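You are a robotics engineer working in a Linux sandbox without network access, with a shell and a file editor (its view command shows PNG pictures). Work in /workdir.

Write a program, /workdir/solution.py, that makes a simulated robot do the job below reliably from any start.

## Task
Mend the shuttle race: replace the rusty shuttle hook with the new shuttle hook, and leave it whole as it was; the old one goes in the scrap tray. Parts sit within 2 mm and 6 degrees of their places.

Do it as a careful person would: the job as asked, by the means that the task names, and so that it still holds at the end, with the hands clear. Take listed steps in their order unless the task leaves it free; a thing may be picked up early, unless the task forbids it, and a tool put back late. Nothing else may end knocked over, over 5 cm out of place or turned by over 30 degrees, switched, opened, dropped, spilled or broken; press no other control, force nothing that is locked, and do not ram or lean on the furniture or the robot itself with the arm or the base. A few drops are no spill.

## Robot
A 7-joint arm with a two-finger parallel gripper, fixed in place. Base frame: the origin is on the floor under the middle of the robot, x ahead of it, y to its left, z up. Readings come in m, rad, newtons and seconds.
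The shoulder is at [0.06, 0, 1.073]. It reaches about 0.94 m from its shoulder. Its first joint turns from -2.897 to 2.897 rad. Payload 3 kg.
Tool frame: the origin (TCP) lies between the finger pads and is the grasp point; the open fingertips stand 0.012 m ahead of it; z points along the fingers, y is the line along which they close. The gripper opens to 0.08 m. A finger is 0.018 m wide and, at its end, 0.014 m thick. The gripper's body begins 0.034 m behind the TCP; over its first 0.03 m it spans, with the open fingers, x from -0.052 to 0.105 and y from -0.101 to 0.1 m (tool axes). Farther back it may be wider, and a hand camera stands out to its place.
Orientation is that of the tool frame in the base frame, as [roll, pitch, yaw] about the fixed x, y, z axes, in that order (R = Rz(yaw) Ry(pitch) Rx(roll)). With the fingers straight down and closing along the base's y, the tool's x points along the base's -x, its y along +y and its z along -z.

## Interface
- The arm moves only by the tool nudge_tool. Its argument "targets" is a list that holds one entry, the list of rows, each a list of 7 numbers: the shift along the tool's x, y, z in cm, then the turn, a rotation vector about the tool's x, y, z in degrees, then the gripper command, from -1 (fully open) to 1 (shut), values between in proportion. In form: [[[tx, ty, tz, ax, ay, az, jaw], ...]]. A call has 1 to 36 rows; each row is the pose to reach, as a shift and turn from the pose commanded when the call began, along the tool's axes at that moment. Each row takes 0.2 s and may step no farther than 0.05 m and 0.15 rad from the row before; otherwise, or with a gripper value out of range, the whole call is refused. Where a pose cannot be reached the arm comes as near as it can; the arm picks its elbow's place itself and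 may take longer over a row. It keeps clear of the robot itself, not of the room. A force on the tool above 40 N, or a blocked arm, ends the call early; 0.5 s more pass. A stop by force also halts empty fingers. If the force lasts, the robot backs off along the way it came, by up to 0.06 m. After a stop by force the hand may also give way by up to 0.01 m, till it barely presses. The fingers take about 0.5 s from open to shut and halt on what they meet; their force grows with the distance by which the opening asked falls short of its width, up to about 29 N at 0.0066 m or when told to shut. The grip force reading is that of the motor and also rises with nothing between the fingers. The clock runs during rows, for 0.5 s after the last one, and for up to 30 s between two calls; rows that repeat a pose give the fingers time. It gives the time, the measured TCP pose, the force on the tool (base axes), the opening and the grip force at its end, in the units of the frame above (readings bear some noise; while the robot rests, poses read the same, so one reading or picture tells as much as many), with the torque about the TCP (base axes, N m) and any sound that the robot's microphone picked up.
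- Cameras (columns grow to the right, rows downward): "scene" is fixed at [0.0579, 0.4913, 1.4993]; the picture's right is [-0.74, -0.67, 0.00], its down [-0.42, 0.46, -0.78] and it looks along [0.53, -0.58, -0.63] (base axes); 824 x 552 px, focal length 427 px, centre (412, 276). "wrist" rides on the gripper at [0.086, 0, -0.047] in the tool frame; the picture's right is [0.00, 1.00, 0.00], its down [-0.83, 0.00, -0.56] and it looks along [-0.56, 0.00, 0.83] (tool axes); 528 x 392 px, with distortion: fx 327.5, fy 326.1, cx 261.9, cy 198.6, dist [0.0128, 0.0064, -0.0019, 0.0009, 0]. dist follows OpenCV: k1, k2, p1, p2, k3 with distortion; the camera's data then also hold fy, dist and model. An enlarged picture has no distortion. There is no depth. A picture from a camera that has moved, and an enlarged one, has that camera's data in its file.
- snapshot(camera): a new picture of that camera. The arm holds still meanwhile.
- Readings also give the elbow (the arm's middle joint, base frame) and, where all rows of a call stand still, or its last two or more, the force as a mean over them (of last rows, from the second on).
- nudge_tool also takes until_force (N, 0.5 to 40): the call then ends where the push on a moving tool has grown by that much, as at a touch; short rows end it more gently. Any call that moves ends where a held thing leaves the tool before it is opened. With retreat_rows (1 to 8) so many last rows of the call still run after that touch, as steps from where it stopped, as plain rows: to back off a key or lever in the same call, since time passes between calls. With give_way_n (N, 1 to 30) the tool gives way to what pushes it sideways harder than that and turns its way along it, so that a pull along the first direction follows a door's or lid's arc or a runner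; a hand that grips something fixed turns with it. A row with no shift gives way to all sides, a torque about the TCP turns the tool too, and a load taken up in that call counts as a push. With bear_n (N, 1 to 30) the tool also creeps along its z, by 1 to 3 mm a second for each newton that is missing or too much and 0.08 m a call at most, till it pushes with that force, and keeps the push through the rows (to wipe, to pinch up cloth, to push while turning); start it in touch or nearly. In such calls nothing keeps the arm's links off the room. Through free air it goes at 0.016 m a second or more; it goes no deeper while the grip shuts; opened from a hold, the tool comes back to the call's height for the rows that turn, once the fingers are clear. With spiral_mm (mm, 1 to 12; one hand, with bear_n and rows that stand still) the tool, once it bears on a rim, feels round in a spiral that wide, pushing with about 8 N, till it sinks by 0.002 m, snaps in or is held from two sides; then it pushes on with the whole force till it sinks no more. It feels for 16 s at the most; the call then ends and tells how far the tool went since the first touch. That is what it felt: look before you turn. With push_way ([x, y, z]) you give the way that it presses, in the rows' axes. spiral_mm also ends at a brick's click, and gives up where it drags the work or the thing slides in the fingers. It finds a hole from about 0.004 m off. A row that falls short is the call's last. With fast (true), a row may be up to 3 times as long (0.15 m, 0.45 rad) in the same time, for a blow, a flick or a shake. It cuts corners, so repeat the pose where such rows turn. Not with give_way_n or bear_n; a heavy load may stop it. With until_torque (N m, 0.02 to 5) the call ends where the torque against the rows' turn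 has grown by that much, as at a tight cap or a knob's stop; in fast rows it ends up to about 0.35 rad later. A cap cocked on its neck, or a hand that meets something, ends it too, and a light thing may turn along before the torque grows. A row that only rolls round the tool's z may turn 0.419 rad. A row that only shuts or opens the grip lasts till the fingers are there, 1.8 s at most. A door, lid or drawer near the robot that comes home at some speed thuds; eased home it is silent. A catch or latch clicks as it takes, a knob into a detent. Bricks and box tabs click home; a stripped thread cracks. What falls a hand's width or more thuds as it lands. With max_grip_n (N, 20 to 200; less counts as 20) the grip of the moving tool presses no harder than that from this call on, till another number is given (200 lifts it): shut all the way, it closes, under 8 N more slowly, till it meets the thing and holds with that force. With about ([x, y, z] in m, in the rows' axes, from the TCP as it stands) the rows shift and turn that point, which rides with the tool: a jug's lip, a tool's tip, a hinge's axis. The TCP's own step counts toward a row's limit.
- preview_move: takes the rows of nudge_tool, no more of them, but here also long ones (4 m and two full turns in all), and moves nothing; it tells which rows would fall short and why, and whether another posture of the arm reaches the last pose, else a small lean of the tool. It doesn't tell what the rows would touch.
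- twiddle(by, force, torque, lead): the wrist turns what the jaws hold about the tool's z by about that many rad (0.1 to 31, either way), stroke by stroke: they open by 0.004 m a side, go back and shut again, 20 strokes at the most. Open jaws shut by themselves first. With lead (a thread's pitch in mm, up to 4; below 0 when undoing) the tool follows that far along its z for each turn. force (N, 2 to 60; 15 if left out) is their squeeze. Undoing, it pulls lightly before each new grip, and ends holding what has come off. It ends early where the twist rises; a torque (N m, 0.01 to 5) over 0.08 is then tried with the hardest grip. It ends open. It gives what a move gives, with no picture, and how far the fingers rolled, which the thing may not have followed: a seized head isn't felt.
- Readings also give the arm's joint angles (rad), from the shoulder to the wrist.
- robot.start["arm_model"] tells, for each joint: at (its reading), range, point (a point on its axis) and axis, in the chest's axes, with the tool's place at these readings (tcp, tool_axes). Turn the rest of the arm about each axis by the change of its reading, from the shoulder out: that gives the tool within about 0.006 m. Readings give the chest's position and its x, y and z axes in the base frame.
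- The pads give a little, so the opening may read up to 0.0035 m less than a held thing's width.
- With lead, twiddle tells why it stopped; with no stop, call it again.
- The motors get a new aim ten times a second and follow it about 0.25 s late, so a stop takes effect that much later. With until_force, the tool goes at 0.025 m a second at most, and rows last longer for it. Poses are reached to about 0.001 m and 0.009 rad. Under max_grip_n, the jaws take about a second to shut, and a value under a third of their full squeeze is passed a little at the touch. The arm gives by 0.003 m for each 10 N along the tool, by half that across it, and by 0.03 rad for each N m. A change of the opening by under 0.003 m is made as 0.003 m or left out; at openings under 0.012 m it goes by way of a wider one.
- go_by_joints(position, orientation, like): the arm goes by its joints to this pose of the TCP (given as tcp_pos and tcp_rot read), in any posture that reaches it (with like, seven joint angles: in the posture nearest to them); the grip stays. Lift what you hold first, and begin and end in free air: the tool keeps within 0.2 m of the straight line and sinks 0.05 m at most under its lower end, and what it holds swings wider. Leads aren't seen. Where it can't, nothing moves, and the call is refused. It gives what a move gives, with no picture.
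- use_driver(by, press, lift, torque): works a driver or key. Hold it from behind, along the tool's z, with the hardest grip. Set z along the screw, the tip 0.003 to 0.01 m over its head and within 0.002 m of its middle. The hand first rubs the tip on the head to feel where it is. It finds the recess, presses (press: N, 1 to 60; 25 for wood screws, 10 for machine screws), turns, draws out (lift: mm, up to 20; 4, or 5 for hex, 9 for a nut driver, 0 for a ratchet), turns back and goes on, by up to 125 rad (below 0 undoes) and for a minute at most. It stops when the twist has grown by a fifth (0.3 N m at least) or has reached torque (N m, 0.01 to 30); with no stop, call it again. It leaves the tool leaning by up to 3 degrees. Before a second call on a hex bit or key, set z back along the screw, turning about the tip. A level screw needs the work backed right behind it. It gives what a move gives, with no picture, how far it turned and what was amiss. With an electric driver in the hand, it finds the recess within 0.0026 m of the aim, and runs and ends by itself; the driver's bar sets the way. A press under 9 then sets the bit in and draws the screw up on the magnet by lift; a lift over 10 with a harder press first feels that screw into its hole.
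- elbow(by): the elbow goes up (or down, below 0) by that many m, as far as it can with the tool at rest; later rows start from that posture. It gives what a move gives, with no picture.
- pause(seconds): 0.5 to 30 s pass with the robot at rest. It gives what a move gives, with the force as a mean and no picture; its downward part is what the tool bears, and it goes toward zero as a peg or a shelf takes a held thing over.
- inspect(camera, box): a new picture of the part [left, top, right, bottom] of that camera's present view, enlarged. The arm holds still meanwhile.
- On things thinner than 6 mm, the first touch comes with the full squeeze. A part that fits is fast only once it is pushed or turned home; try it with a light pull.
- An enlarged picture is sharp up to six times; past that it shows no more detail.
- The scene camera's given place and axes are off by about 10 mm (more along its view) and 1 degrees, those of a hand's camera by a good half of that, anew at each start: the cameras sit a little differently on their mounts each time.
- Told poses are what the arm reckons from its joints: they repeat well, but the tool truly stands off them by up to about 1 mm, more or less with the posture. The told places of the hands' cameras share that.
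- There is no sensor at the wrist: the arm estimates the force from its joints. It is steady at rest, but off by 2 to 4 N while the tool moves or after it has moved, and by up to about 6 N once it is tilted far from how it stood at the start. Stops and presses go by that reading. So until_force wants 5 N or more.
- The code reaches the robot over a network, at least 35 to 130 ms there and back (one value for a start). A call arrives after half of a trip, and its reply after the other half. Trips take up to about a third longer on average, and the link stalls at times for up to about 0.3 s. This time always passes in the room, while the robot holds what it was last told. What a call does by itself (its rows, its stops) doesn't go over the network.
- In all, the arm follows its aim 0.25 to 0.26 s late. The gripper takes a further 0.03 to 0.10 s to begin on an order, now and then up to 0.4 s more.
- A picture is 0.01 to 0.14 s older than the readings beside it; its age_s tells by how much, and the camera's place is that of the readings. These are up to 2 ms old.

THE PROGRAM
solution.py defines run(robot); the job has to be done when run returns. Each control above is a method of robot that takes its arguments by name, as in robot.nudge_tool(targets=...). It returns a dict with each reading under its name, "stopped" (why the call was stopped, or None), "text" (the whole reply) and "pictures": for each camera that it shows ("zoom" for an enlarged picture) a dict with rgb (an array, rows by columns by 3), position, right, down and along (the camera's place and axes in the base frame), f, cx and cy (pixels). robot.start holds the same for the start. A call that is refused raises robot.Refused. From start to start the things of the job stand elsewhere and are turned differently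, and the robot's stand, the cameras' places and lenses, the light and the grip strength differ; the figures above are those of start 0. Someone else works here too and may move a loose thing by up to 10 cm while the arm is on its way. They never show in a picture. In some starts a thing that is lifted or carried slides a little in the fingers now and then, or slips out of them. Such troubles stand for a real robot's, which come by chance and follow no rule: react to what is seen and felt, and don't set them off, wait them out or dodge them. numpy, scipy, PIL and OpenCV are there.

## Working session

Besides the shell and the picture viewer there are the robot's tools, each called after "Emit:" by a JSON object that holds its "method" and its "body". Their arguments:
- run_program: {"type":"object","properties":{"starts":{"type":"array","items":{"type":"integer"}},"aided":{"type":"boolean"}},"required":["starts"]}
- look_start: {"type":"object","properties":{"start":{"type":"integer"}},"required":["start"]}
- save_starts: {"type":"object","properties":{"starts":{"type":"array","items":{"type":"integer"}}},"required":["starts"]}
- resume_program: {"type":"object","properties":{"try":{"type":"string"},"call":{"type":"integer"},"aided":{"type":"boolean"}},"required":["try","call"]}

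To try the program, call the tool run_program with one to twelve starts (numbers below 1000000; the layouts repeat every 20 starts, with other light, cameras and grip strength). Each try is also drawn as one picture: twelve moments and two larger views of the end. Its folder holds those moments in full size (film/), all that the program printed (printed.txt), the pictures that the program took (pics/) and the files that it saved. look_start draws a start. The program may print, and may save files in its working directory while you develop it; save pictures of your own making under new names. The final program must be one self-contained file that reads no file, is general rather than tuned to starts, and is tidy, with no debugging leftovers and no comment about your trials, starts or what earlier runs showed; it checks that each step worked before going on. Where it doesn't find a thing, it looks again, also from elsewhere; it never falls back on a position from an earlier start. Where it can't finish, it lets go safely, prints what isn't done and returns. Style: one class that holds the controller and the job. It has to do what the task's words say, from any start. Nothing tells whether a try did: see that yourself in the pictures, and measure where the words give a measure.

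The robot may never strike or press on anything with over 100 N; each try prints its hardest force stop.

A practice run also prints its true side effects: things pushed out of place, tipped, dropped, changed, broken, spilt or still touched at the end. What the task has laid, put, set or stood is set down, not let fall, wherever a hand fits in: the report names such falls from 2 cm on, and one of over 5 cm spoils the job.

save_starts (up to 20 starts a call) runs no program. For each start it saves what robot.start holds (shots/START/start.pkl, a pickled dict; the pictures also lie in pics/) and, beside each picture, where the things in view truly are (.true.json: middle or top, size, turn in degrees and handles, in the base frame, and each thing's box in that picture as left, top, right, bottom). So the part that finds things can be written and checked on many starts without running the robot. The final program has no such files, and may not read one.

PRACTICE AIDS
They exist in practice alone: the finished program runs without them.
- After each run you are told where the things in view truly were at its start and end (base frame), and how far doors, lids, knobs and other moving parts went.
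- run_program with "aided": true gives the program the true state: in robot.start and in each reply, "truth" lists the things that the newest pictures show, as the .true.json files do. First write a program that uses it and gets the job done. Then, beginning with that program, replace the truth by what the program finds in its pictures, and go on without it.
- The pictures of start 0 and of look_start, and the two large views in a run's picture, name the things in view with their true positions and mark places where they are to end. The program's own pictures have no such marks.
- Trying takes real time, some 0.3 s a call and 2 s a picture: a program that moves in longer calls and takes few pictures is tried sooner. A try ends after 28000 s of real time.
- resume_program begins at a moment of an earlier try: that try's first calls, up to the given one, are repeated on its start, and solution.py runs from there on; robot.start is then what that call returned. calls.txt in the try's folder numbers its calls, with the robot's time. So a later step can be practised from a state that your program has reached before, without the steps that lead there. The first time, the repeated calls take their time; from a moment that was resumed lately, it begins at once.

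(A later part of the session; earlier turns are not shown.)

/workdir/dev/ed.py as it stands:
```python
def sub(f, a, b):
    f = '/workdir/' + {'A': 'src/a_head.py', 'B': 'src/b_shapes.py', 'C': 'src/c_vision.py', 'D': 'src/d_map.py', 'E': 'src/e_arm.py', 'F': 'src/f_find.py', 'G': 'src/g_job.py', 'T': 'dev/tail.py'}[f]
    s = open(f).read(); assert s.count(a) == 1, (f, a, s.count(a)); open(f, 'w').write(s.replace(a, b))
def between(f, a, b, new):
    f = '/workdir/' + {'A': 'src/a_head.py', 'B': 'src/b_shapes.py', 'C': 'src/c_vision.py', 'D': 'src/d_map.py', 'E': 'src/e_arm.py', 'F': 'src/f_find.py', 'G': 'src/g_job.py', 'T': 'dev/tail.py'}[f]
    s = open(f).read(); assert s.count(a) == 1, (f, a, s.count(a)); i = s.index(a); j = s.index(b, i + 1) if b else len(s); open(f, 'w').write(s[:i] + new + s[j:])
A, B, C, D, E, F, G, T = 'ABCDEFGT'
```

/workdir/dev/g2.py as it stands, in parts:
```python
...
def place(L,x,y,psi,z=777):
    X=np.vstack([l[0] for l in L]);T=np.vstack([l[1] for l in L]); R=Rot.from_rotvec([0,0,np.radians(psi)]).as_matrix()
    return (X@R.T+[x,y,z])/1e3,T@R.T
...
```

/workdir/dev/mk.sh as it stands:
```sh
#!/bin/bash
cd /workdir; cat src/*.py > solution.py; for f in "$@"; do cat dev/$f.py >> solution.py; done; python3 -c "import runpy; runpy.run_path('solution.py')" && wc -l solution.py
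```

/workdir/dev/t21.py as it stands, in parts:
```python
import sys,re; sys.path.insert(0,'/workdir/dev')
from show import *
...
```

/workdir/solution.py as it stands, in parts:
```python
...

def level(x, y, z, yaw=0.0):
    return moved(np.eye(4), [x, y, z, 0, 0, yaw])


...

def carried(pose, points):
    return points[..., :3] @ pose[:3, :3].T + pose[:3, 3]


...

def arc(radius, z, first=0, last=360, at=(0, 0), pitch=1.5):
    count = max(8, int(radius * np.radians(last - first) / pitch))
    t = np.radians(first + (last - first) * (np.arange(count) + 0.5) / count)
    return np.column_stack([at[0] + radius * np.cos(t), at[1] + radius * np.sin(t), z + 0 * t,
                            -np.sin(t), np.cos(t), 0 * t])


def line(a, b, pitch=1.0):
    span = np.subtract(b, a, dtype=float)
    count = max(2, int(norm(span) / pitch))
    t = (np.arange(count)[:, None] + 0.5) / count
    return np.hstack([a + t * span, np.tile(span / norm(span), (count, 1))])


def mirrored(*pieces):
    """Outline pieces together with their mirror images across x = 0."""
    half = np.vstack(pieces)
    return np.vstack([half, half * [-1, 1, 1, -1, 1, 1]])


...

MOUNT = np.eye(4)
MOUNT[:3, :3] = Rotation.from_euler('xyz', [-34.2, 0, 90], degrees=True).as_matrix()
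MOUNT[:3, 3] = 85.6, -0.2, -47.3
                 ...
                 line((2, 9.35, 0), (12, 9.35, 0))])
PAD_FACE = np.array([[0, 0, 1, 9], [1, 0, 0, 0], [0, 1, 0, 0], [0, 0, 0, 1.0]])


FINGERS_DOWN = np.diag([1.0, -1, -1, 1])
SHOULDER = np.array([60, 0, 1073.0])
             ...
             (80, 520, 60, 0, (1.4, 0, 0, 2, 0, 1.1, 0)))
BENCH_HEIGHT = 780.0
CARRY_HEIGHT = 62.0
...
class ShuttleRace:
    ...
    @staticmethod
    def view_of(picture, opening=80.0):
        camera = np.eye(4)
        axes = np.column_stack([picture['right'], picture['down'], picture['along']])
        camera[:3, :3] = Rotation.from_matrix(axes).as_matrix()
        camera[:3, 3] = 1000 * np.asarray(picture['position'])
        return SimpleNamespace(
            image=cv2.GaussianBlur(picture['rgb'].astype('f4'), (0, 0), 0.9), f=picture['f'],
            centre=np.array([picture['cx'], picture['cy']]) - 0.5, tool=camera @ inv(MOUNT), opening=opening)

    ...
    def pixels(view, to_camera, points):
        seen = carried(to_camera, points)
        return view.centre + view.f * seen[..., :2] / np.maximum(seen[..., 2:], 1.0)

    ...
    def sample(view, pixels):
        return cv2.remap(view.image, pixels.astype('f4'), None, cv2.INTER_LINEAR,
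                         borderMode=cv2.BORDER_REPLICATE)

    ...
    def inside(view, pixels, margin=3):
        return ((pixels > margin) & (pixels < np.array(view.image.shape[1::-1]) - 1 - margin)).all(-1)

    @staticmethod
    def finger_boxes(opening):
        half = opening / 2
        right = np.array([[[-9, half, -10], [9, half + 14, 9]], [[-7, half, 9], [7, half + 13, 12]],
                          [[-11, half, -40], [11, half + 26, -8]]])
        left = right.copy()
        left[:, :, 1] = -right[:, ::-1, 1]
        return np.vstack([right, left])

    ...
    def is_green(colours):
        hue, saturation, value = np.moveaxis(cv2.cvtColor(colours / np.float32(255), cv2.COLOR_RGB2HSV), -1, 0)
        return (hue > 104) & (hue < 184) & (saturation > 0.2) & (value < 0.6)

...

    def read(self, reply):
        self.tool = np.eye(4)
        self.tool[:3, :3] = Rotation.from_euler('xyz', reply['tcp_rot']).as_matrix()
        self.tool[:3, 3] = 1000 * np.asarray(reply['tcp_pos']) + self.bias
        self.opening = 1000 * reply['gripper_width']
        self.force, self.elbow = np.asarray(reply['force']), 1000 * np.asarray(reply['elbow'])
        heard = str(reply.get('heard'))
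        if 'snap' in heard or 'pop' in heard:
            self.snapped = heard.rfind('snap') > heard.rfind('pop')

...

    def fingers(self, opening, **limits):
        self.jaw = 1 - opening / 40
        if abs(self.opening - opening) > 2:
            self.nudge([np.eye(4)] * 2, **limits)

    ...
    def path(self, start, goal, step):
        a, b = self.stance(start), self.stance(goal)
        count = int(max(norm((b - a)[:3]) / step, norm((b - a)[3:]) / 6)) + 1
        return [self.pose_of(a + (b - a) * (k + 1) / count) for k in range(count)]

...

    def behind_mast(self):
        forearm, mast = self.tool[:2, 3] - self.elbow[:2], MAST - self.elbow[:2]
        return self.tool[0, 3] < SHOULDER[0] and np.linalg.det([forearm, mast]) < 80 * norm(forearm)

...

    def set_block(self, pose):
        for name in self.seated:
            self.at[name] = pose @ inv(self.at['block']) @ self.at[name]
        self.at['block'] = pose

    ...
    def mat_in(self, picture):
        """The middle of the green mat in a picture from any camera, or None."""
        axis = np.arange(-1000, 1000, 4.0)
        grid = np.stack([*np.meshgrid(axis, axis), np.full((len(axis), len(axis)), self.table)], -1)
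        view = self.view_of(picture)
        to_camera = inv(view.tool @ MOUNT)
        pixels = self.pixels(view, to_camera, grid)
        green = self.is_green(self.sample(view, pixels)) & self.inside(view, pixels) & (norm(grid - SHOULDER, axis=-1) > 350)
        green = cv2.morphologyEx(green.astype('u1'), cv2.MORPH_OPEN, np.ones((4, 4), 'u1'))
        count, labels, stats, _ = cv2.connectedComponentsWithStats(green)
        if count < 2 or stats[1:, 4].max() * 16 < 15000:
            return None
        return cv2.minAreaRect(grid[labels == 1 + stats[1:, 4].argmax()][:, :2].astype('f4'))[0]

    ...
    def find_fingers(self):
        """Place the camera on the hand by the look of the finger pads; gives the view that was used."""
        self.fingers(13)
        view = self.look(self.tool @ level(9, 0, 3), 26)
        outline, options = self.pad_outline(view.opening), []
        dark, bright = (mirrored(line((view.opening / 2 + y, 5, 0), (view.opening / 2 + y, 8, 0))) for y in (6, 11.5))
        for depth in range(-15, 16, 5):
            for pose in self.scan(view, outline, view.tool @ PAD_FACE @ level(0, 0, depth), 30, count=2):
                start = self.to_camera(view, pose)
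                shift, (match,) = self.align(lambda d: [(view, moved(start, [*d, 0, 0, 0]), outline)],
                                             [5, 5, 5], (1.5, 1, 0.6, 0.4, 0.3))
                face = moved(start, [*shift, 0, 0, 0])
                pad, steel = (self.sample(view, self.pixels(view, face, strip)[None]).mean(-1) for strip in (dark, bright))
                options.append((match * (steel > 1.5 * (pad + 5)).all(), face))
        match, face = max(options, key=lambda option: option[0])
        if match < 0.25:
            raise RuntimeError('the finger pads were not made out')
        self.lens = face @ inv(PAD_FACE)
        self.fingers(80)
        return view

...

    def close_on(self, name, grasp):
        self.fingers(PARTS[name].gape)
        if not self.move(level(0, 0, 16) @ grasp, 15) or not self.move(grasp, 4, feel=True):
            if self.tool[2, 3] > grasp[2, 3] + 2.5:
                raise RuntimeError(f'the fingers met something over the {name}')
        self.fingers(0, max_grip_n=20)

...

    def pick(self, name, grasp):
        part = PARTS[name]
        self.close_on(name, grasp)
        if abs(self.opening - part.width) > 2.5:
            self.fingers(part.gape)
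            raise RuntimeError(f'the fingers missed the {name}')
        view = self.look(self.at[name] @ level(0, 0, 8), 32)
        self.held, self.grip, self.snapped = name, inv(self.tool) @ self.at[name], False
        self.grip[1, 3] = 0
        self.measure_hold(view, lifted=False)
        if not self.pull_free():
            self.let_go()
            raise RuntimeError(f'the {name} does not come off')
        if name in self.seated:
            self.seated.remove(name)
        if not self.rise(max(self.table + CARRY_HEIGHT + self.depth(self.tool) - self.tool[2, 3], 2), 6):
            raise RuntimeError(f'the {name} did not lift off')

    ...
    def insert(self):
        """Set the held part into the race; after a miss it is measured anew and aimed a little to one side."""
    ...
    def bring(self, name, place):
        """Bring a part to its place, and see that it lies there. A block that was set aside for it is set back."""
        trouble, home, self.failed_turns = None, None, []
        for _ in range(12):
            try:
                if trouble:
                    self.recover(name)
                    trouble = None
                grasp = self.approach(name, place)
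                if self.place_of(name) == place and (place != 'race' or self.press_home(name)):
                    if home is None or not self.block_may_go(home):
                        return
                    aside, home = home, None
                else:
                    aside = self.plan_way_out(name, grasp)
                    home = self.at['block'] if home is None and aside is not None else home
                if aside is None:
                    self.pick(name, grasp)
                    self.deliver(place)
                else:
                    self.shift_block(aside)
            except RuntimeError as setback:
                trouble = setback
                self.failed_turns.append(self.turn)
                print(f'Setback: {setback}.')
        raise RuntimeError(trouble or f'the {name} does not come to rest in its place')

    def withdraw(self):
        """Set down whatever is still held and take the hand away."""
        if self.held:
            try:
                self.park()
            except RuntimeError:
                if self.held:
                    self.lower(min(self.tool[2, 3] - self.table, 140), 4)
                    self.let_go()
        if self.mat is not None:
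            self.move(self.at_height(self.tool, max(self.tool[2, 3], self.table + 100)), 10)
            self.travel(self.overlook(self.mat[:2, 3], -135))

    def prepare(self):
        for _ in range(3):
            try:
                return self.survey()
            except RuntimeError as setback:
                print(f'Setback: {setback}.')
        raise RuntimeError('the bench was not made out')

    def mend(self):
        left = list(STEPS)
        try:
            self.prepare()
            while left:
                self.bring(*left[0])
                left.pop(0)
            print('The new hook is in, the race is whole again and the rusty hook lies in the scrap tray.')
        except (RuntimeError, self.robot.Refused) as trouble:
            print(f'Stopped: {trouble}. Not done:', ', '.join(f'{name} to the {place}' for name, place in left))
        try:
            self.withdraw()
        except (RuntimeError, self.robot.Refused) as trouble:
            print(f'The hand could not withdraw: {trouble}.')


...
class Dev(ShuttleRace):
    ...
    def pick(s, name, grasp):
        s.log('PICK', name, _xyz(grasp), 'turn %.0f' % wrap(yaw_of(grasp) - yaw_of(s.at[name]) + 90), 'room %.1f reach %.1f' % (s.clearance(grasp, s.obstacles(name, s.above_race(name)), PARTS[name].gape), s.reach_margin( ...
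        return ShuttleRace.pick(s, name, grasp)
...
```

```bash
cd /workdir; awk '$1>=201 && $1<=220' runs/056_start236/log.txt | grep -v ' spot .* 40 \[\| 55 \[\| 10 \[\| 15 \[' | cut -c1-210; echo;  awk '$1>=104 && $1<=175' runs/056_start300/log.txt | grep -v nudge | cut -c1-210
```

```text
201 236.4   look [164.5 776.4 879.7 y-25.0 t0.2]
201 236.4  spot 201 block 20 [165.1 776.1 777.0 y83.4 t0.0] m 0.83 rel [-0.4 -0.0 -0.2 y0.0 t0.0] TRUE [165.0 777.0 777.0 y83.0 t0]
201 236.4  spot 201 bobbin 20 [165.1 776.3 815.1 y83.4 t0.0] m 0.96 rel [0.2 0.1 38.1 y-0.0 t0.0] TRUE [165.0 777.0 815.0 y83.0 t0]
201 236.4 BRING bobbin case race
202 238.4    nudge 4 [85.32 54.7  17.73  0.23  0.01 -6.8   0.1 ]  -> [219.  690.9 861.5] F [0.2, 0.5, 1.0] w 35.7  
203 238.4   look [218.5 691.1 861.7 y-17.8 t0.2]
203 238.4  spot 203 bobbin case 20 [218.4 691.0 776.6 y83.9 t0.0] m 0.75  TRUE [218.2 690.7 777.0 y84.0 t0]
203 238.4 PICK bobbin case [218.4 691.0 795.6 y-18.1 t0.0] turn -12 room 13.8 reach 94.8
204 240.3    nudge 2 [0. 0. 0. 0. 0. 0. 0.]  -> [220.4 691.2 861.6] F [0.4, 0.5, 0.9] w 39.6  
205 241.7    nudge 4 [-1.18  0.78 50.03 -0.2   0.16  0.26  0.  ]  -> [218.6 691.2 810.9] F [1.3, 1.3, 0.7] w 39.6  
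206 243.0    nudge 4 [ 0.46  0.05 15.32 -0.02  0.15 -0.31  0.  ] feel -> [219.3 691.1 796.4] F [0.2, 0.6, 0.2] w 39.6  
207 245.2    nudge 2 [0. 0. 0. 0. 0. 0. 1.]  -> [218.6 691.2 796.2] F [0.0, 0.9, 0.2] w 0.0  
208 246.8    nudge 2 [0. 0. 0. 0. 0. 0. 0.]  -> [218.6 691.2 796.2] F [0.1, 0.9, 0.1] w 39.9  
208 246.8 PRINT Setback: the fingers missed the bobbin case.
208 246.8 RECOVER bobbin case
209 248.8    nudge 7 [  0.33   0.04 -66.01   0.    -0.    -0.     0.  ]  -> [218.7 690.7 861.9] F [-1.0, -0.6, -0.5] w 39.9  
210 250.0    nudge 2 [ 0.  0.  0.  0.  0.  0. -1.]  -> [218.7 690.8 861.9] F [-1.1, -0.6, -0.4] w 80.1  
211 253.5    nudge 14 [   5.13  -24.1  -227.25   -0.17   -0.26   80.57   -1.  ]  -> [ 230.3  712.5 1089. ] F [-0.4, 0.4, 0.6] w 80.1  
212 253.5   look [230.0 712.5 1089.5 y-98.4 t0.2]
212 253.5  spot 212 block 240 [164.3 775.7 777.2 y83.4 t0.0] m 0.79 rel [-0.5 0.7 0.2 y-0.0 t0.0] TRUE [165.0 777.0 777.0 y83.0 t0]
213 256.2    nudge 7 [129.52 131.17   0.2    0.09   0.16   0.27  -1.  ]  -> [  81.9  604.  1089.3] F [1.0, 0.7, 0.9] w 80.1  
214 256.2   look [80.8 603.9 1089.9 y-98.9 t0.2]
214 256.2  spot 214 block 240 [163.8 776.0 777.2 y83.6 t0.0] m 0.82 rel [-0.3 1.2 0.2 y0.2 t0.0] TRUE [165.0 777.0 777.0 y83.0 t0]
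214 256.2  spot 212 tray 240 [173.7 751.9 777.2 y13.3 t0.0] m 0.00  TRUE [115.0 612.0 777.0 y-166.0 t0]
214 256.2  spot 214 tray 240 [113.8 611.9 777.3 y13.8 t0.0] m 0.86  TRUE [115.0 612.0 777.0 y-166.0 t0]
214 256.2  spot 212 bobbin case 240 [284.6 825.4 777.2 y166.5 t0.0] m 0.58  TRUE [244.3 632.6 777.0 y93.0 t0]
214 256.2  spot 214 bobbin case 240 [242.6 632.3 777.2 y93.4 t0.0] m 0.83  TRUE [244.3 632.6 777.0 y93.0 t0]
215 266.6    nudge 20 [ -52.56 -155.72  227.64   -0.08    0.16 -114.25   -1.  ]  -> [243.8 631.1 862.2] F [-2.2, 0.7, 2.2] w 80.1  
216 266.6   look [243.3 631.3 862.2 y15.4 t0.5]
216 266.6  spot 216 bobbin case 20 [244.4 633.1 776.9 y93.1 t0.0] m 0.81  TRUE [244.3 632.6 777.0 y93.0 t0]
216 266.6 PICK bobbin case [244.4 633.1 795.9 y15.1 t0.0] turn 12 room 15.0 reach 82.6
217 269.9    nudge 2 [0. 0. 0. 0. 0. 0. 0.]  -> [243.6 631.1 862.3] F [-2.2, 0.6, 1.9] w 39.9  
218 271.4    nudge 4 [ 2.16 -1.86 50.58  0.38  0.31  0.15  0.  ]  -> [244.9 633.9 810.8] F [-1.3, -0.5, 1.7] w 39.9  
219 272.8    nudge 4 [-0.1   0.78 15.1   0.2  -0.04  0.15  0.  ] feel -> [244.8 632.9 796.1] F [-1.3, -0.7, 1.0] w 39.9  
220 274.4    nudge 2 [0. 0. 0. 0. 0. 0. 1.]  -> [245.1 633.  796.2] F [-1.2, -0.7, 1.0] w 23.7  

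104 135.6   look [783.5 524.1 864.8 y31.9 t35.9]
104 135.6  spot 104 new hook 20 [786.7 526.7 776.2 y151.8 t0.0] m 0.68  TRUE [787.0 527.7 777.0 y152.0 t0]
104 135.6 SLIDE [712.7 441.4 777.1 y73.4 t0.0] -> [708.5 417.8 777.1 y73.4 t0.0]
106 138.2   look [712.3 441.5 869.6 y13.2 t0.4]
106 138.2  spot 106 block 20 [712.7 441.8 777.3 y73.4 t0.0] m 0.74 rel [0.3 0.1 0.2 y0.1 t0.0] TRUE [713.0 443.0 777.0 y73.0 t0]
116 154.3   look [708.8 417.2 869.6 y13.7 t0.2]
116 154.3  spot 116 block 20 [709.3 417.4 776.8 y73.5 t0.0] m 0.71 rel [-0.2 -0.9 -0.3 y0.1 t0.1] TRUE [710.0 419.0 777.0 y73.0 t0]
118 157.2   look [787.0 527.3 864.8 y27.9 t39.9]
118 157.2  spot 118 new hook 20 [786.4 526.7 776.4 y151.8 t0.0] m 0.69  TRUE [787.0 527.7 777.0 y152.0 t0]
118 157.2 PICK new hook [786.4 526.7 797.8 y27.9 t40.0] turn -34 room 9.2 reach 3.5
123 164.4   look [786.5 526.3 797.1 y28.1 t40.0]
123 164.4  hold 123  new hook grip [-13.13   0.04  16.51] change [0.02 0.04 0.6 ] [-0.    0.   -0.08] m 0.68 [787.0 526.5 776.0 y151.9 t0.1] TRUE [787.1 527.6 777.0 y150.0 t1]
130 177.5   look [573.0 348.8 860.5 y-19.9 t40.1]
130 177.5  hold 130  new hook grip [-13.08   0.19  16.4 ] change [ 0.05  0.15 -0.12] [ 0.    0.23 -0.63] m 0.67 [573.5 348.5 839.5 y104.4 t0.6] TRUE [574.1 349.9 840.0 y102.0 t1]
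134 183.3   look [611.7 396.7 859.5 y9.3 t39.4]
134 183.3  hold 134  new hook grip [-12.99   0.27  16.42] change [0.09 0.08 0.02] [-0.    0.03  1.22] m 0.67 [612.1 396.7 838.6 y132.9 t0.6] TRUE [612.1 397.8 839.0 y132.0 t1]
134 183.3 SET new hook [613.0 397.0 777.3 y133.5 t0.0] room 0.8 reach 21.6
137 187.8  lower new hook True rel [-46.7 86.9 -35.8 y59.9 t0.1]
144 199.6   look [611.8 397.8 862.6 y-146.5 t0.4]
144 199.6  spot 144 new hook 20 [612.3 397.6 777.5 y132.0 t0.0] m 0.77  TRUE [613.1 398.8 777.0 y132.0 t0]
144 199.6 PICK new hook [612.3 397.6 796.5 y-148.0 t0.0] turn 170 room 7.7 reach 110.2
148 204.9   look [612.2 397.3 797.3 y-148.2 t0.1]
148 204.9  hold 148  new hook grip [-0.23 -0.01 19.77] change [ 0.03 -0.01  0.03] [ 0.   -0.   -0.52] m 0.69 [612.4 397.4 777.5 y132.5 t0.0] TRUE [613.1 397.8 777.0 y132.0 t1]
152 212.0   look [708.6 418.4 858.5 y152.9 t0.1]
152 212.0  hold 152  new hook grip [-0.34 -0.   19.44] change [-0.11  0.   -0.32] [0.   0.54 1.74] m 0.65 [708.9 418.3 839.0 y71.8 t0.5] TRUE [709.0 418.8 838.0 y73.0 t0]
152 212.0  spot 152 block 20 [709.7 418.4 777.6 y73.5 t0.0] m 0.73 rel [1.1 -0.1 0.7 y-0.0 t0.0] TRUE [710.0 419.0 777.0 y73.0 t0]
154 213.8   look [710.6 418.2 841.3 y154.4 t0.6]
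154 213.8  hold 154  new hook grip [-0.45 -0.01 19.66] change [-0.11 -0.01  0.22] [0.   0.51 0.7 ] m 0.63 [711.2 417.9 821.6 y72.7 t0.4] TRUE [712.1 417.9 821.0 y75.0 t1]
156 214.7   look [709.7 418.4 841.3 y154.4 t0.6]
156 214.7  hold 156  new hook grip [-0.5  -0.02 19.77] change [-0.05 -0.01  0.1 ] [0.   0.13 0.18] m 0.65 [710.2 418.1 821.6 y72.5 t0.6] TRUE [711.1 417.9 821.0 y75.0 t1]
157 216.6  lower new hook True rel [0.0 -1.1 -0.6 y-1.0 t0.7]
162 226.8   look [709.3 418.7 877.5 y-16.5 t0.2]
162 226.8  spot 162 block 20 [709.8 417.8 777.5 y73.4 t0.0] m 0.78 rel [-0.5 -0.3 -0.1 y-0.1 t0.1] TRUE [710.0 419.0 777.0 y73.0 t0]
162 226.8  spot 162 new hook 20 [711.6 417.7 813.6 y75.0 t0.0] m 0.84 rel [0.3 -1.7 36.1 y1.6 t0.0] TRUE [711.1 418.9 813.0 y75.0 t0]
162 226.8 PICK new hook [711.6 417.7 832.6 y-15.0 t0.0] turn -0 room 15.0 reach 32.7
166 231.8   look [710.9 418.0 832.8 y-14.8 t0.5]
166 231.8  hold 166  new hook grip [ 0.21  0.07 19.36] change [-0.3   0.07  0.11] [-0.    0.02  1.63] m 0.60 [711.3 417.8 813.5 y73.4 t0.0] TRUE [711.1 418.9 813.0 y75.0 t0]
170 235.7   look [709.6 417.7 858.4 y-14.8 t0.4]
170 235.7  hold 170  new hook grip [ 0.36  0.03 19.37] change [ 0.15 -0.04  0.01] [-0.   -0.01 -0.16] m 0.75 [710.1 417.5 839.0 y73.5 t0.0] TRUE [709.1 418.9 838.0 y75.0 t0]
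170 235.7  spot 170 block 20 [710.0 417.8 777.5 y73.4 t0.0] m 0.83 rel [0.0 -0.2 0.1 y-0.0 t0.0] TRUE [710.0 419.0 777.0 y74.0 t0]
172 237.4   look [710.7 417.6 841.0 y-14.8 t0.5]
172 237.4  hold 172  new hook grip [ 0.46  0.01 19.31] change [ 0.1  -0.02 -0.06] [-0.    0.13  0.09] m 0.73 [711.3 417.4 821.7 y73.5 t0.2] TRUE [711.1 418.9 821.0 y75.0 t0]
174 238.3   look [709.8 417.6 840.9 y-14.8 t0.5]
174 238.3  hold 174  new hook grip [ 0.5   0.01 19.34] change [ 0.04 -0.01  0.03] [-0.    0.11 -0.23] m 0.71 [710.4 417.4 821.6 y73.7 t0.2] TRUE [709.1 417.9 821.0 y75.0 t0]
175 240.4  lower new hook True rel [-0.1 -0.1 0.2 y0.3 t0.2]
```

```bash
cd /workdir; dev/mk.sh; awk 'length>120 {print FILENAME": "FNR": "length}' src/*.py; python3 -m pyflakes solution.py 2>&1 | head; python3 -m pycodestyle --max-line-length=120 solution.py 2>&1 | head; python3 - <<'EOF'
import ast,re
src=open('/workdir/solution.py').read(); t=ast.parse(src)
names=[n.name for n in ast.walk(t) if isinstance(n,ast.FunctionDef)]
consts=[x.id for n in t.body if isinstance(n,ast.Assign) for tt in n.targets for x in ast.walk(tt) if isinstance(x,ast.Name)]
for n in names+consts:
    c=len(re.findall(r'\b'+n+r'\b',src))
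    if c<2: print('unused',n)
print(len(names),'functions'); print([ (n.name,n.end_lineno-n.lineno) for n in ast.walk(t) if isinstance(n,ast.FunctionDef) and n.end_lineno-n.lineno>28])
print([n.name for n in ast.walk(t) if isinstance(n,ast.FunctionDef) and not ast.get_docstring(n)])
EOF
grep -n '#' solution.py; sed -n '60,72p;136,146p' solution.py | cut -c1-100
```

```text
1231 solution.py
src/f_find.py: 159: 125
src/f_find.py: 203: 123
python3.13: No module named pyflakes
python3.13: No module named pycodestyle
unused run
unused __init__
111 functions
[('plan_parking', 37), ('calibrate', 32)]
['level', 'yaw_of', 'tilt_of', 'wrap', 'carried', 'polar', 'arc', 'line', 'run', '__init__', 'view_of', 'to_camera', 'pixels', 'sample', 'inside', 'finger_boxes', 'pad_outline', 'is_green', 'read', 'fingers', 'bearing', 'pose_of', 'path', 'at_height', 'behind_mast', 'seat', 'set_block', 'upright', 'measure_block', 'above_race', 'over_support', 'close_on', 'pick', 'let_go', 'prepare', 'mend', 'room', 'cells', 'fit', 'changed', 'sights', 'misfit']
103:# The way over the robot's camera mast: bearing, reach and height from the shoulder, lean of the hand, joint angles.
113:HOOK_AIM = -0.7  # The hook has more play toward the driver than toward the wall of the race.
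116:# seat: height in the race; rim: height at which the part lands when it misses the seat;
117:# grip: height of the TCP on the part; width and gape: finger opening on it and before taking it;
118:# turns: hand headings, from the part's -y, that meet a flat and miss the horn; foot: its lower edge;
119:# press: for a snap fit, the finger opening and the height on the part at which it is pushed home.
157:    # Pictures
343:    # Arm
484:    # Room and reach
631:    # Finding things
779:    # Getting to know the bench
957:    # The job


def mirrored(*pieces):
    """Outline pieces together with their mirror images across x = 0."""
    half = np.vstack(pieces)
    return np.vstack([half, half * [-1, 1, 1, -1, 1, 1]])


PLATE = mirrored(line((54.7, -40, 23.5), (54.7, 40, 23.5), 4), line((28, 41.7, 23.5), (52, 41.7, 23.
                 line((0, -41.7, 23.5), (52, -41.7, 23.5), 4))
BLOCK = np.vstack([PLATE, mirrored(
    line((44.3, -7, 26.6), (44.3, 7, 26.6)), line((33, 7.85, 26.6), (43, 7.85, 26.6)),
    line((33, -7.85, 26.6), (43, -7.85, 26.6)), arc(3.9, 28.3, at=(37, 0), pitch=1), arc(0.9, 55.3, 
              tray=SimpleNamespace(outline=TRAY, round=False))
STEPS = [('bobbin case', 'mat'), ('bobbin', 'mat'), ('race ring', 'mat'), ('rusty hook', 'tray'),
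         ('new hook', 'race'), ('race ring', 'race'), ('bobbin', 'race'), ('bobbin case', 'race')]


class ShuttleRace:
    """The controller and the job. A step that goes wrong raises RuntimeError and is tried again."""

    def __init__(self, robot):
        self.robot = robot
        self.lens = inv(MOUNT)
```

```bash
cd /workdir; cp -r src dev/src_056; cat > /tmp/p.py <<'EOF'
import sys; sys.path.insert(0,'/workdir/dev')
from ed import *
# helpers
sub(A, "def level(x, y, z, yaw=0.0):\n", 'def level(x, y, z, yaw=0.0):\n    """An upright pose."""\n')
sub(A, "def carried(pose, points):\n", 'def carried(pose, points):\n    """Where points that are given in a pose\'s own frame lie."""\n')
sub(A, "def arc(radius, z, first=0, last=360, at=(0, 0), pitch=1.5):\n", 'def arc(radius, z, first=0, last=360, at=(0, 0), pitch=1.5):\n    """The outline of a level arc, with a point every pitch."""\n')
sub(A, "def line(a, b, pitch=1.0):\n", 'def line(a, b, pitch=1.0):\n    """The outline of a straight edge, with a point every pitch."""\n')
# constants
sub(B, "PLATE = mirrored(", "# The shapes of the things. The block is a plate with two lugs, two posts and the cup of the race.\nPLATE = mirrored(")
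sub(B, "MOUNT = np.eye(4)\n", "# The robot: the camera's nominal pose on the hand, a finger pad's front face, the hand's bulk and the camera mast.\nMOUNT = np.eye(4)\n")
sub(B, "[0, 0, 0, 1.0]])\n\n\nFINGERS_DOWN", "[0, 0, 0, 1.0]])\nFINGERS_DOWN")
sub(B, "# The way over the robot's camera mast: bearing,", "# The way over the mast: bearing,")
between(B, "BENCH_HEIGHT = 780.0", "# seat:", '''
BENCH_HEIGHT = 780.0  # A first guess; the survey measures it.
CARRY_HEIGHT = 62.0  # A part's underside clears the posts.
TRAY_FLOOR = 4.0
PLATE_TOP, PLATE_HALF = 24.0, (55.0, 42.5)
TIPPED = 4.0  # A part that tilts by more leans on something.
HOOK_AIM = -0.7  # The hook has more play toward the driver than toward the wall of the race.
# Places from which the mat is looked over: ahead of its middle and to the side, as seen from the shoulder.
VIEWPOINTS = ((-95, 0), (-135, -30), (-135, 30), (-45, 0), (-185, 0), (-10, -60), (-160, 70), (-10, 60), (-160, -70))

''')
# class state
between(C, "        self.robot = robot\n", "    # Pictures", '''        self.robot = robot
        self.troubles = (RuntimeError, ValueError, cv2.error, robot.Refused)
        self.lens, self.bias = inv(MOUNT), np.zeros(3)  # From tool to camera axes; from read to pictured tool place.
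        self.table, self.mat = BENCH_HEIGHT, None
        self.free, self.tall = None, np.zeros((0, 3))  # A chart of the mat, and points of the tall things round it.
        self.at = {}  # The pose in which each thing was last seen or left.
        self.seated = ['rusty hook', 'race ring', 'bobbin', 'bobbin case']
        self.held, self.grip = None, None  # The part in the hand, and its pose in tool axes.
        self.turn, self.failed_turns = 0, []
        self.jaw, self.snapped = -1.0, False
        self.viewpoints = cycle(VIEWPOINTS)
        self.read(robot.start)

''')
sub(C, "    def view_of(picture, opening=80.0):\n", '    def view_of(picture, opening=80.0):\n        """A smoothed picture with its lens data, and the tool\'s pose and opening when it was taken."""\n')
sub(C, "    def finger_boxes(opening):\n", '    def finger_boxes(opening):\n        """The fingers as boxes in tool axes, each a low and a high corner."""\n')
sub(E, "    def read(self, reply):\n", '    def read(self, reply):\n        """Take in the readings of a reply, and whether a snap fit was heard to take or to part."""\n')
sub(E, "    def fingers(self, opening, **limits):\n", '    def fingers(self, opening, **limits):\n        """Open or shut the fingers to an opening."""\n')
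sub(E, "    def behind_mast(self):\n", '    def behind_mast(self):\n        """Whether the camera mast stands between the forearm and the front of the robot."""\n')
sub(F, '''        green = self.is_green(self.sample(view, pixels)) & self.inside(view, pixels) & (norm(grid - SHOULDER, axis=-1) > 350)
''', '''        green = self.is_green(self.sample(view, pixels)) & self.inside(view, pixels)
        green &= norm(grid - SHOULDER, axis=-1) > 350
''')
sub(F, '''                pad, steel = (self.sample(view, self.pixels(view, face, strip)[None]).mean(-1) for strip in (dark, bright))
''', '''                pad, steel = (self.sample(view, self.pixels(view, face, strip)[None]).mean(-1) for strip in strips)
''')
sub(F, "        dark, bright = (mirrored(line((view.opening / 2 + y, 5, 0), (view.opening / 2 + y, 8, 0))) for y in (6, 11.5))\n",
       "        strips = [mirrored(line((view.opening / 2 + y, 5, 0), (view.opening / 2 + y, 8, 0))) for y in (6, 11.5)]\n")
sub(F, "    def set_block(self, pose):\n", '    def set_block(self, pose):\n        """Note a new pose of the block; the seated parts go with it."""\n')
sub(G, "    def close_on(self, name, grasp):\n", '    def close_on(self, name, grasp):\n        """Come down to a grasp by feel and shut the fingers gently."""\n')
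sub(G, "    def pick(self, name, grasp):\n", '    def pick(self, name, grasp):\n        """Take a part, see how it sits in the fingers and lift it clear."""\n')
sub(G, "            except RuntimeError as setback:\n                trouble = setback", "            except self.troubles as setback:\n                trouble = setback")
sub(G, "            except RuntimeError as setback:\n                print(f'Setback: {setback}.')\n        raise RuntimeError('the bench", "            except self.troubles as setback:\n                print(f'Setback: {setback}.')\n        raise RuntimeError('the bench")
sub(G, "            except RuntimeError:\n                if self.held:", "            except self.troubles:\n                if self.held:")
sub(G, "        except (RuntimeError, self.robot.Refused) as trouble:\n            print(f'Stopped", "        except self.troubles as trouble:\n            print(f'Stopped")
sub(G, "        except (RuntimeError, self.robot.Refused) as trouble:\n            print(f'The hand", "        except self.troubles as trouble:\n            print(f'The hand")
sub(G, "    def prepare(self):\n", '    def prepare(self):\n        """Survey the bench; each new attempt looks from other places."""\n')
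sub(G, "    def mend(self):\n", '    def mend(self):\n        """Do the steps in their order, and tell what is left if one can\'t be done."""\n')
EOF
python3 /tmp/p.py; dev/mk.sh; awk 'length>120 {print FILENAME": "FNR": "length}' solution.py; sed -n '64,165p' solution.py; tail -c 200 solution.py | cat -A | tail -3
```

```text
1249 solution.py


def mirrored(*pieces):
    """Outline pieces together with their mirror images across x = 0."""
    half = np.vstack(pieces)
    return np.vstack([half, half * [-1, 1, 1, -1, 1, 1]])


# The shapes of the things. The block is a plate with two lugs, two posts and the cup of the race.
PLATE = mirrored(line((54.7, -40, 23.5), (54.7, 40, 23.5), 4), line((28, 41.7, 23.5), (52, 41.7, 23.5), 4),
                 line((0, -41.7, 23.5), (52, -41.7, 23.5), 4))
BLOCK = np.vstack([PLATE, mirrored(
    line((44.3, -7, 26.6), (44.3, 7, 26.6)), line((33, 7.85, 26.6), (43, 7.85, 26.6)),
    line((33, -7.85, 26.6), (43, -7.85, 26.6)), arc(3.9, 28.3, at=(37, 0), pitch=1), arc(0.9, 55.3, at=(7, 33.4)))])
POSTS = mirrored(line((7, 33.4, 24), (7, 33.4, 57), 3))
CUP = arc(21.7, 41)
RING = np.vstack([arc(28, 10, pitch=3), arc(28.8, 9, pitch=3), arc(17.35, 10)])
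BOBBIN = np.vstack([arc(10.2, 12, pitch=1), arc(2.9, 12, pitch=0.7)])
CASE = np.vstack([arc(11.2, 15.1, 112, 428), arc(12.25, 14, 112, 428), mirrored(
    line((3.95, 11.5, 14.7), (2.85, 35, 14.7)), line((0, 37.2, 14.7), (1.5, 37.2, 14.7)),
    line((9, -2, 15.9), (9, 2, 15.9)), line((0, 2.6, 15.9), (8, 2.6, 15.9)), line((0, -2.6, 15.9), (8, -2.6, 15.9)))])
HOOK = np.vstack([arc(20.8, 5, -10, 183), arc(16.55, 5, -10, 171, pitch=3), arc(12.35, 2.8, 142, 348, pitch=1),
                  line(polar(16.55, -12, 5), polar(20.8, -12, 5), 0.5),
                  line(polar(16.55, 172, 5), polar(20.9, 193, 5), 0.7),
                  line(polar(12.35, -6.4, 2.8), polar(16.5, -11.6, 2.8), 0.7),
                  line(polar(12.35, 134, 2.8), polar(16.5, 139, 2.8), 0.7), arc(1.1, 15)])
TRAY = mirrored(line((42.5, -30, 19), (42.5, 30, 19), 3), line((0, 37.5, 19), (35, 37.5, 19), 3),
                line((0, -37.5, 19), (35, -37.5, 19), 3), line((39.5, -30, 19), (39.5, 30, 19), 3),
                line((0, 34.5, 19), (35, 34.5, 19), 3), line((0, -34.5, 19), (35, -34.5, 19), 3))

# The robot: the camera's nominal pose on the hand, a finger pad's front face, the hand's bulk and the camera mast.
MOUNT = np.eye(4)
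MOUNT[:3, :3] = Rotation.from_euler('xyz', [-34.2, 0, 90], degrees=True).as_matrix()
MOUNT[:3, 3] = 85.6, -0.2, -47.3
PAD = np.vstack([line((9.4, -4.4, 0), (9.4, 7.6, 0), 0.5), line((2, -6, 0), (7, -6, 0)),
                 line((2, 9.35, 0), (12, 9.35, 0))])
PAD_FACE = np.array([[0, 0, 1, 9], [1, 0, 0, 0], [0, 1, 0, 0], [0, 0, 0, 1.0]])
FINGERS_DOWN = np.diag([1.0, -1, -1, 1])
SHOULDER = np.array([60, 0, 1073.0])
HAND_BOXES = np.array([[[-22, -101, -60], [22, 101, -34]], [[-32, -102, -110], [32, 102, -55]],
                       [[-52, -17, -110], [-22, 17, -37]], [[22, -16, -100], [105, 16, -34]],
                       [[-60, -60, -260], [60, 60, -110]]], float)
MAST = np.array([-160, 172.0])
# The way over the mast: bearing, reach and height from the shoulder, lean of the hand, joint angles.
OVER_MAST = ((175, 520, 150, 0, (1.85, -0.4, 1.0, 1.9, 0.35, 1.4, 0.3)),
             (160, 340, 740, 80, (2.8, -0.5, 0, 1.2, 0, 1, 0)),
             (80, 340, 740, 80, (1.4, -0.5, 0, 1.2, 0, 1, 0)),
             (80, 520, 60, 0, (1.4, 0, 0, 2, 0, 1.1, 0)))

BENCH_HEIGHT = 780.0  # A first guess; the survey measures it.
CARRY_HEIGHT = 62.0  # A part's underside clears the posts.
TRAY_FLOOR = 4.0
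PLATE_TOP, PLATE_HALF = 24.0, (55.0, 42.5)
TIPPED = 4.0  # A part that tilts by more leans on something.
HOOK_AIM = -0.7  # The hook has more play toward the driver than toward the wall of the race.
# Places from which the mat is looked over: ahead of its middle and to the side, as seen from the shoulder.
VIEWPOINTS = ((-95, 0), (-135, -30), (-135, 30), (-45, 0), (-185, 0), (-10, -60), (-160, 70), (-10, 60), (-160, -70))

# seat: height in the race; rim: height at which the part lands when it misses the seat;
# grip: height of the TCP on the part; width and gape: finger opening on it and before taking it;
# turns: hand headings, from the part's -y, that meet a flat and miss the horn; foot: its lower edge;
# press: for a snap fit, the finger opening and the height on the part at which it is pushed home.
PARTS = {
    'bobbin case': SimpleNamespace(
        outline=CASE, foot=arc(12.25, 0.5), round=False, seat=38, rim=51, grip=19, width=23.8, gape=40,
        press=(8, 15.9), turns=(12, -12, 36, -36, 168, -168, 144, -144)),
    'bobbin': SimpleNamespace(
        outline=BOBBIN, foot=arc(10.2, 0.5), round=True, seat=38, rim=51, grip=19, width=19.2, gape=36,
        press=None, turns=range(-162, 180, 36)),
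    'race ring': SimpleNamespace(
        outline=RING, foot=arc(28.8, 0.3, pitch=3), round=True, seat=34, rim=41, grip=13.5, width=56.8, gape=74,
        press=(38, 10), turns=range(-170, 180, 20)),
    'new hook': SimpleNamespace(
        outline=HOOK, foot=np.vstack([arc(12.35, 0.3, 150, 340), arc(20.8, 0.3, -10, 183)]), round=False, seat=36,
        rim=41, grip=19, width=3.6, gape=18, press=None, turns=range(-180, 180, 10)),
}
PARTS['rusty hook'] = PARTS['new hook']
THINGS = dict(PARTS, block=SimpleNamespace(outline=BLOCK, round=False),
              tray=SimpleNamespace(outline=TRAY, round=False))
STEPS = [('bobbin case', 'mat'), ('bobbin', 'mat'), ('race ring', 'mat'), ('rusty hook', 'tray'),
         ('new hook', 'race'), ('race ring', 'race'), ('bobbin', 'race'), ('bobbin case', 'race')]


class ShuttleRace:
    """The controller and the job. A step that goes wrong raises RuntimeError and is tried again."""

    def __init__(self, robot):
        self.robot = robot
        self.troubles = (RuntimeError, ValueError, cv2.error, robot.Refused)
        self.lens, self.bias = inv(MOUNT), np.zeros(3)  # From tool to camera axes; from read to pictured tool place.
        self.table, self.mat = BENCH_HEIGHT, None
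        self.free, self.tall = None, np.zeros((0, 3))  # A chart of the mat, and points of the tall things round it.
        self.at = {}  # The pose in which each thing was last seen or left.
        self.seated = ['rusty hook', 'race ring', 'bobbin', 'bobbin case']
        self.held, self.grip = None, None  # The part in the hand, and its pose in tool axes.
        self.turn, self.failed_turns = 0, []
        self.jaw, self.snapped = -1.0, False
        self.viewpoints = cycle(VIEWPOINTS)
        self.read(robot.start)

    # Pictures

$
def run(robot):$
    ShuttleRace(robot).mend()$
```

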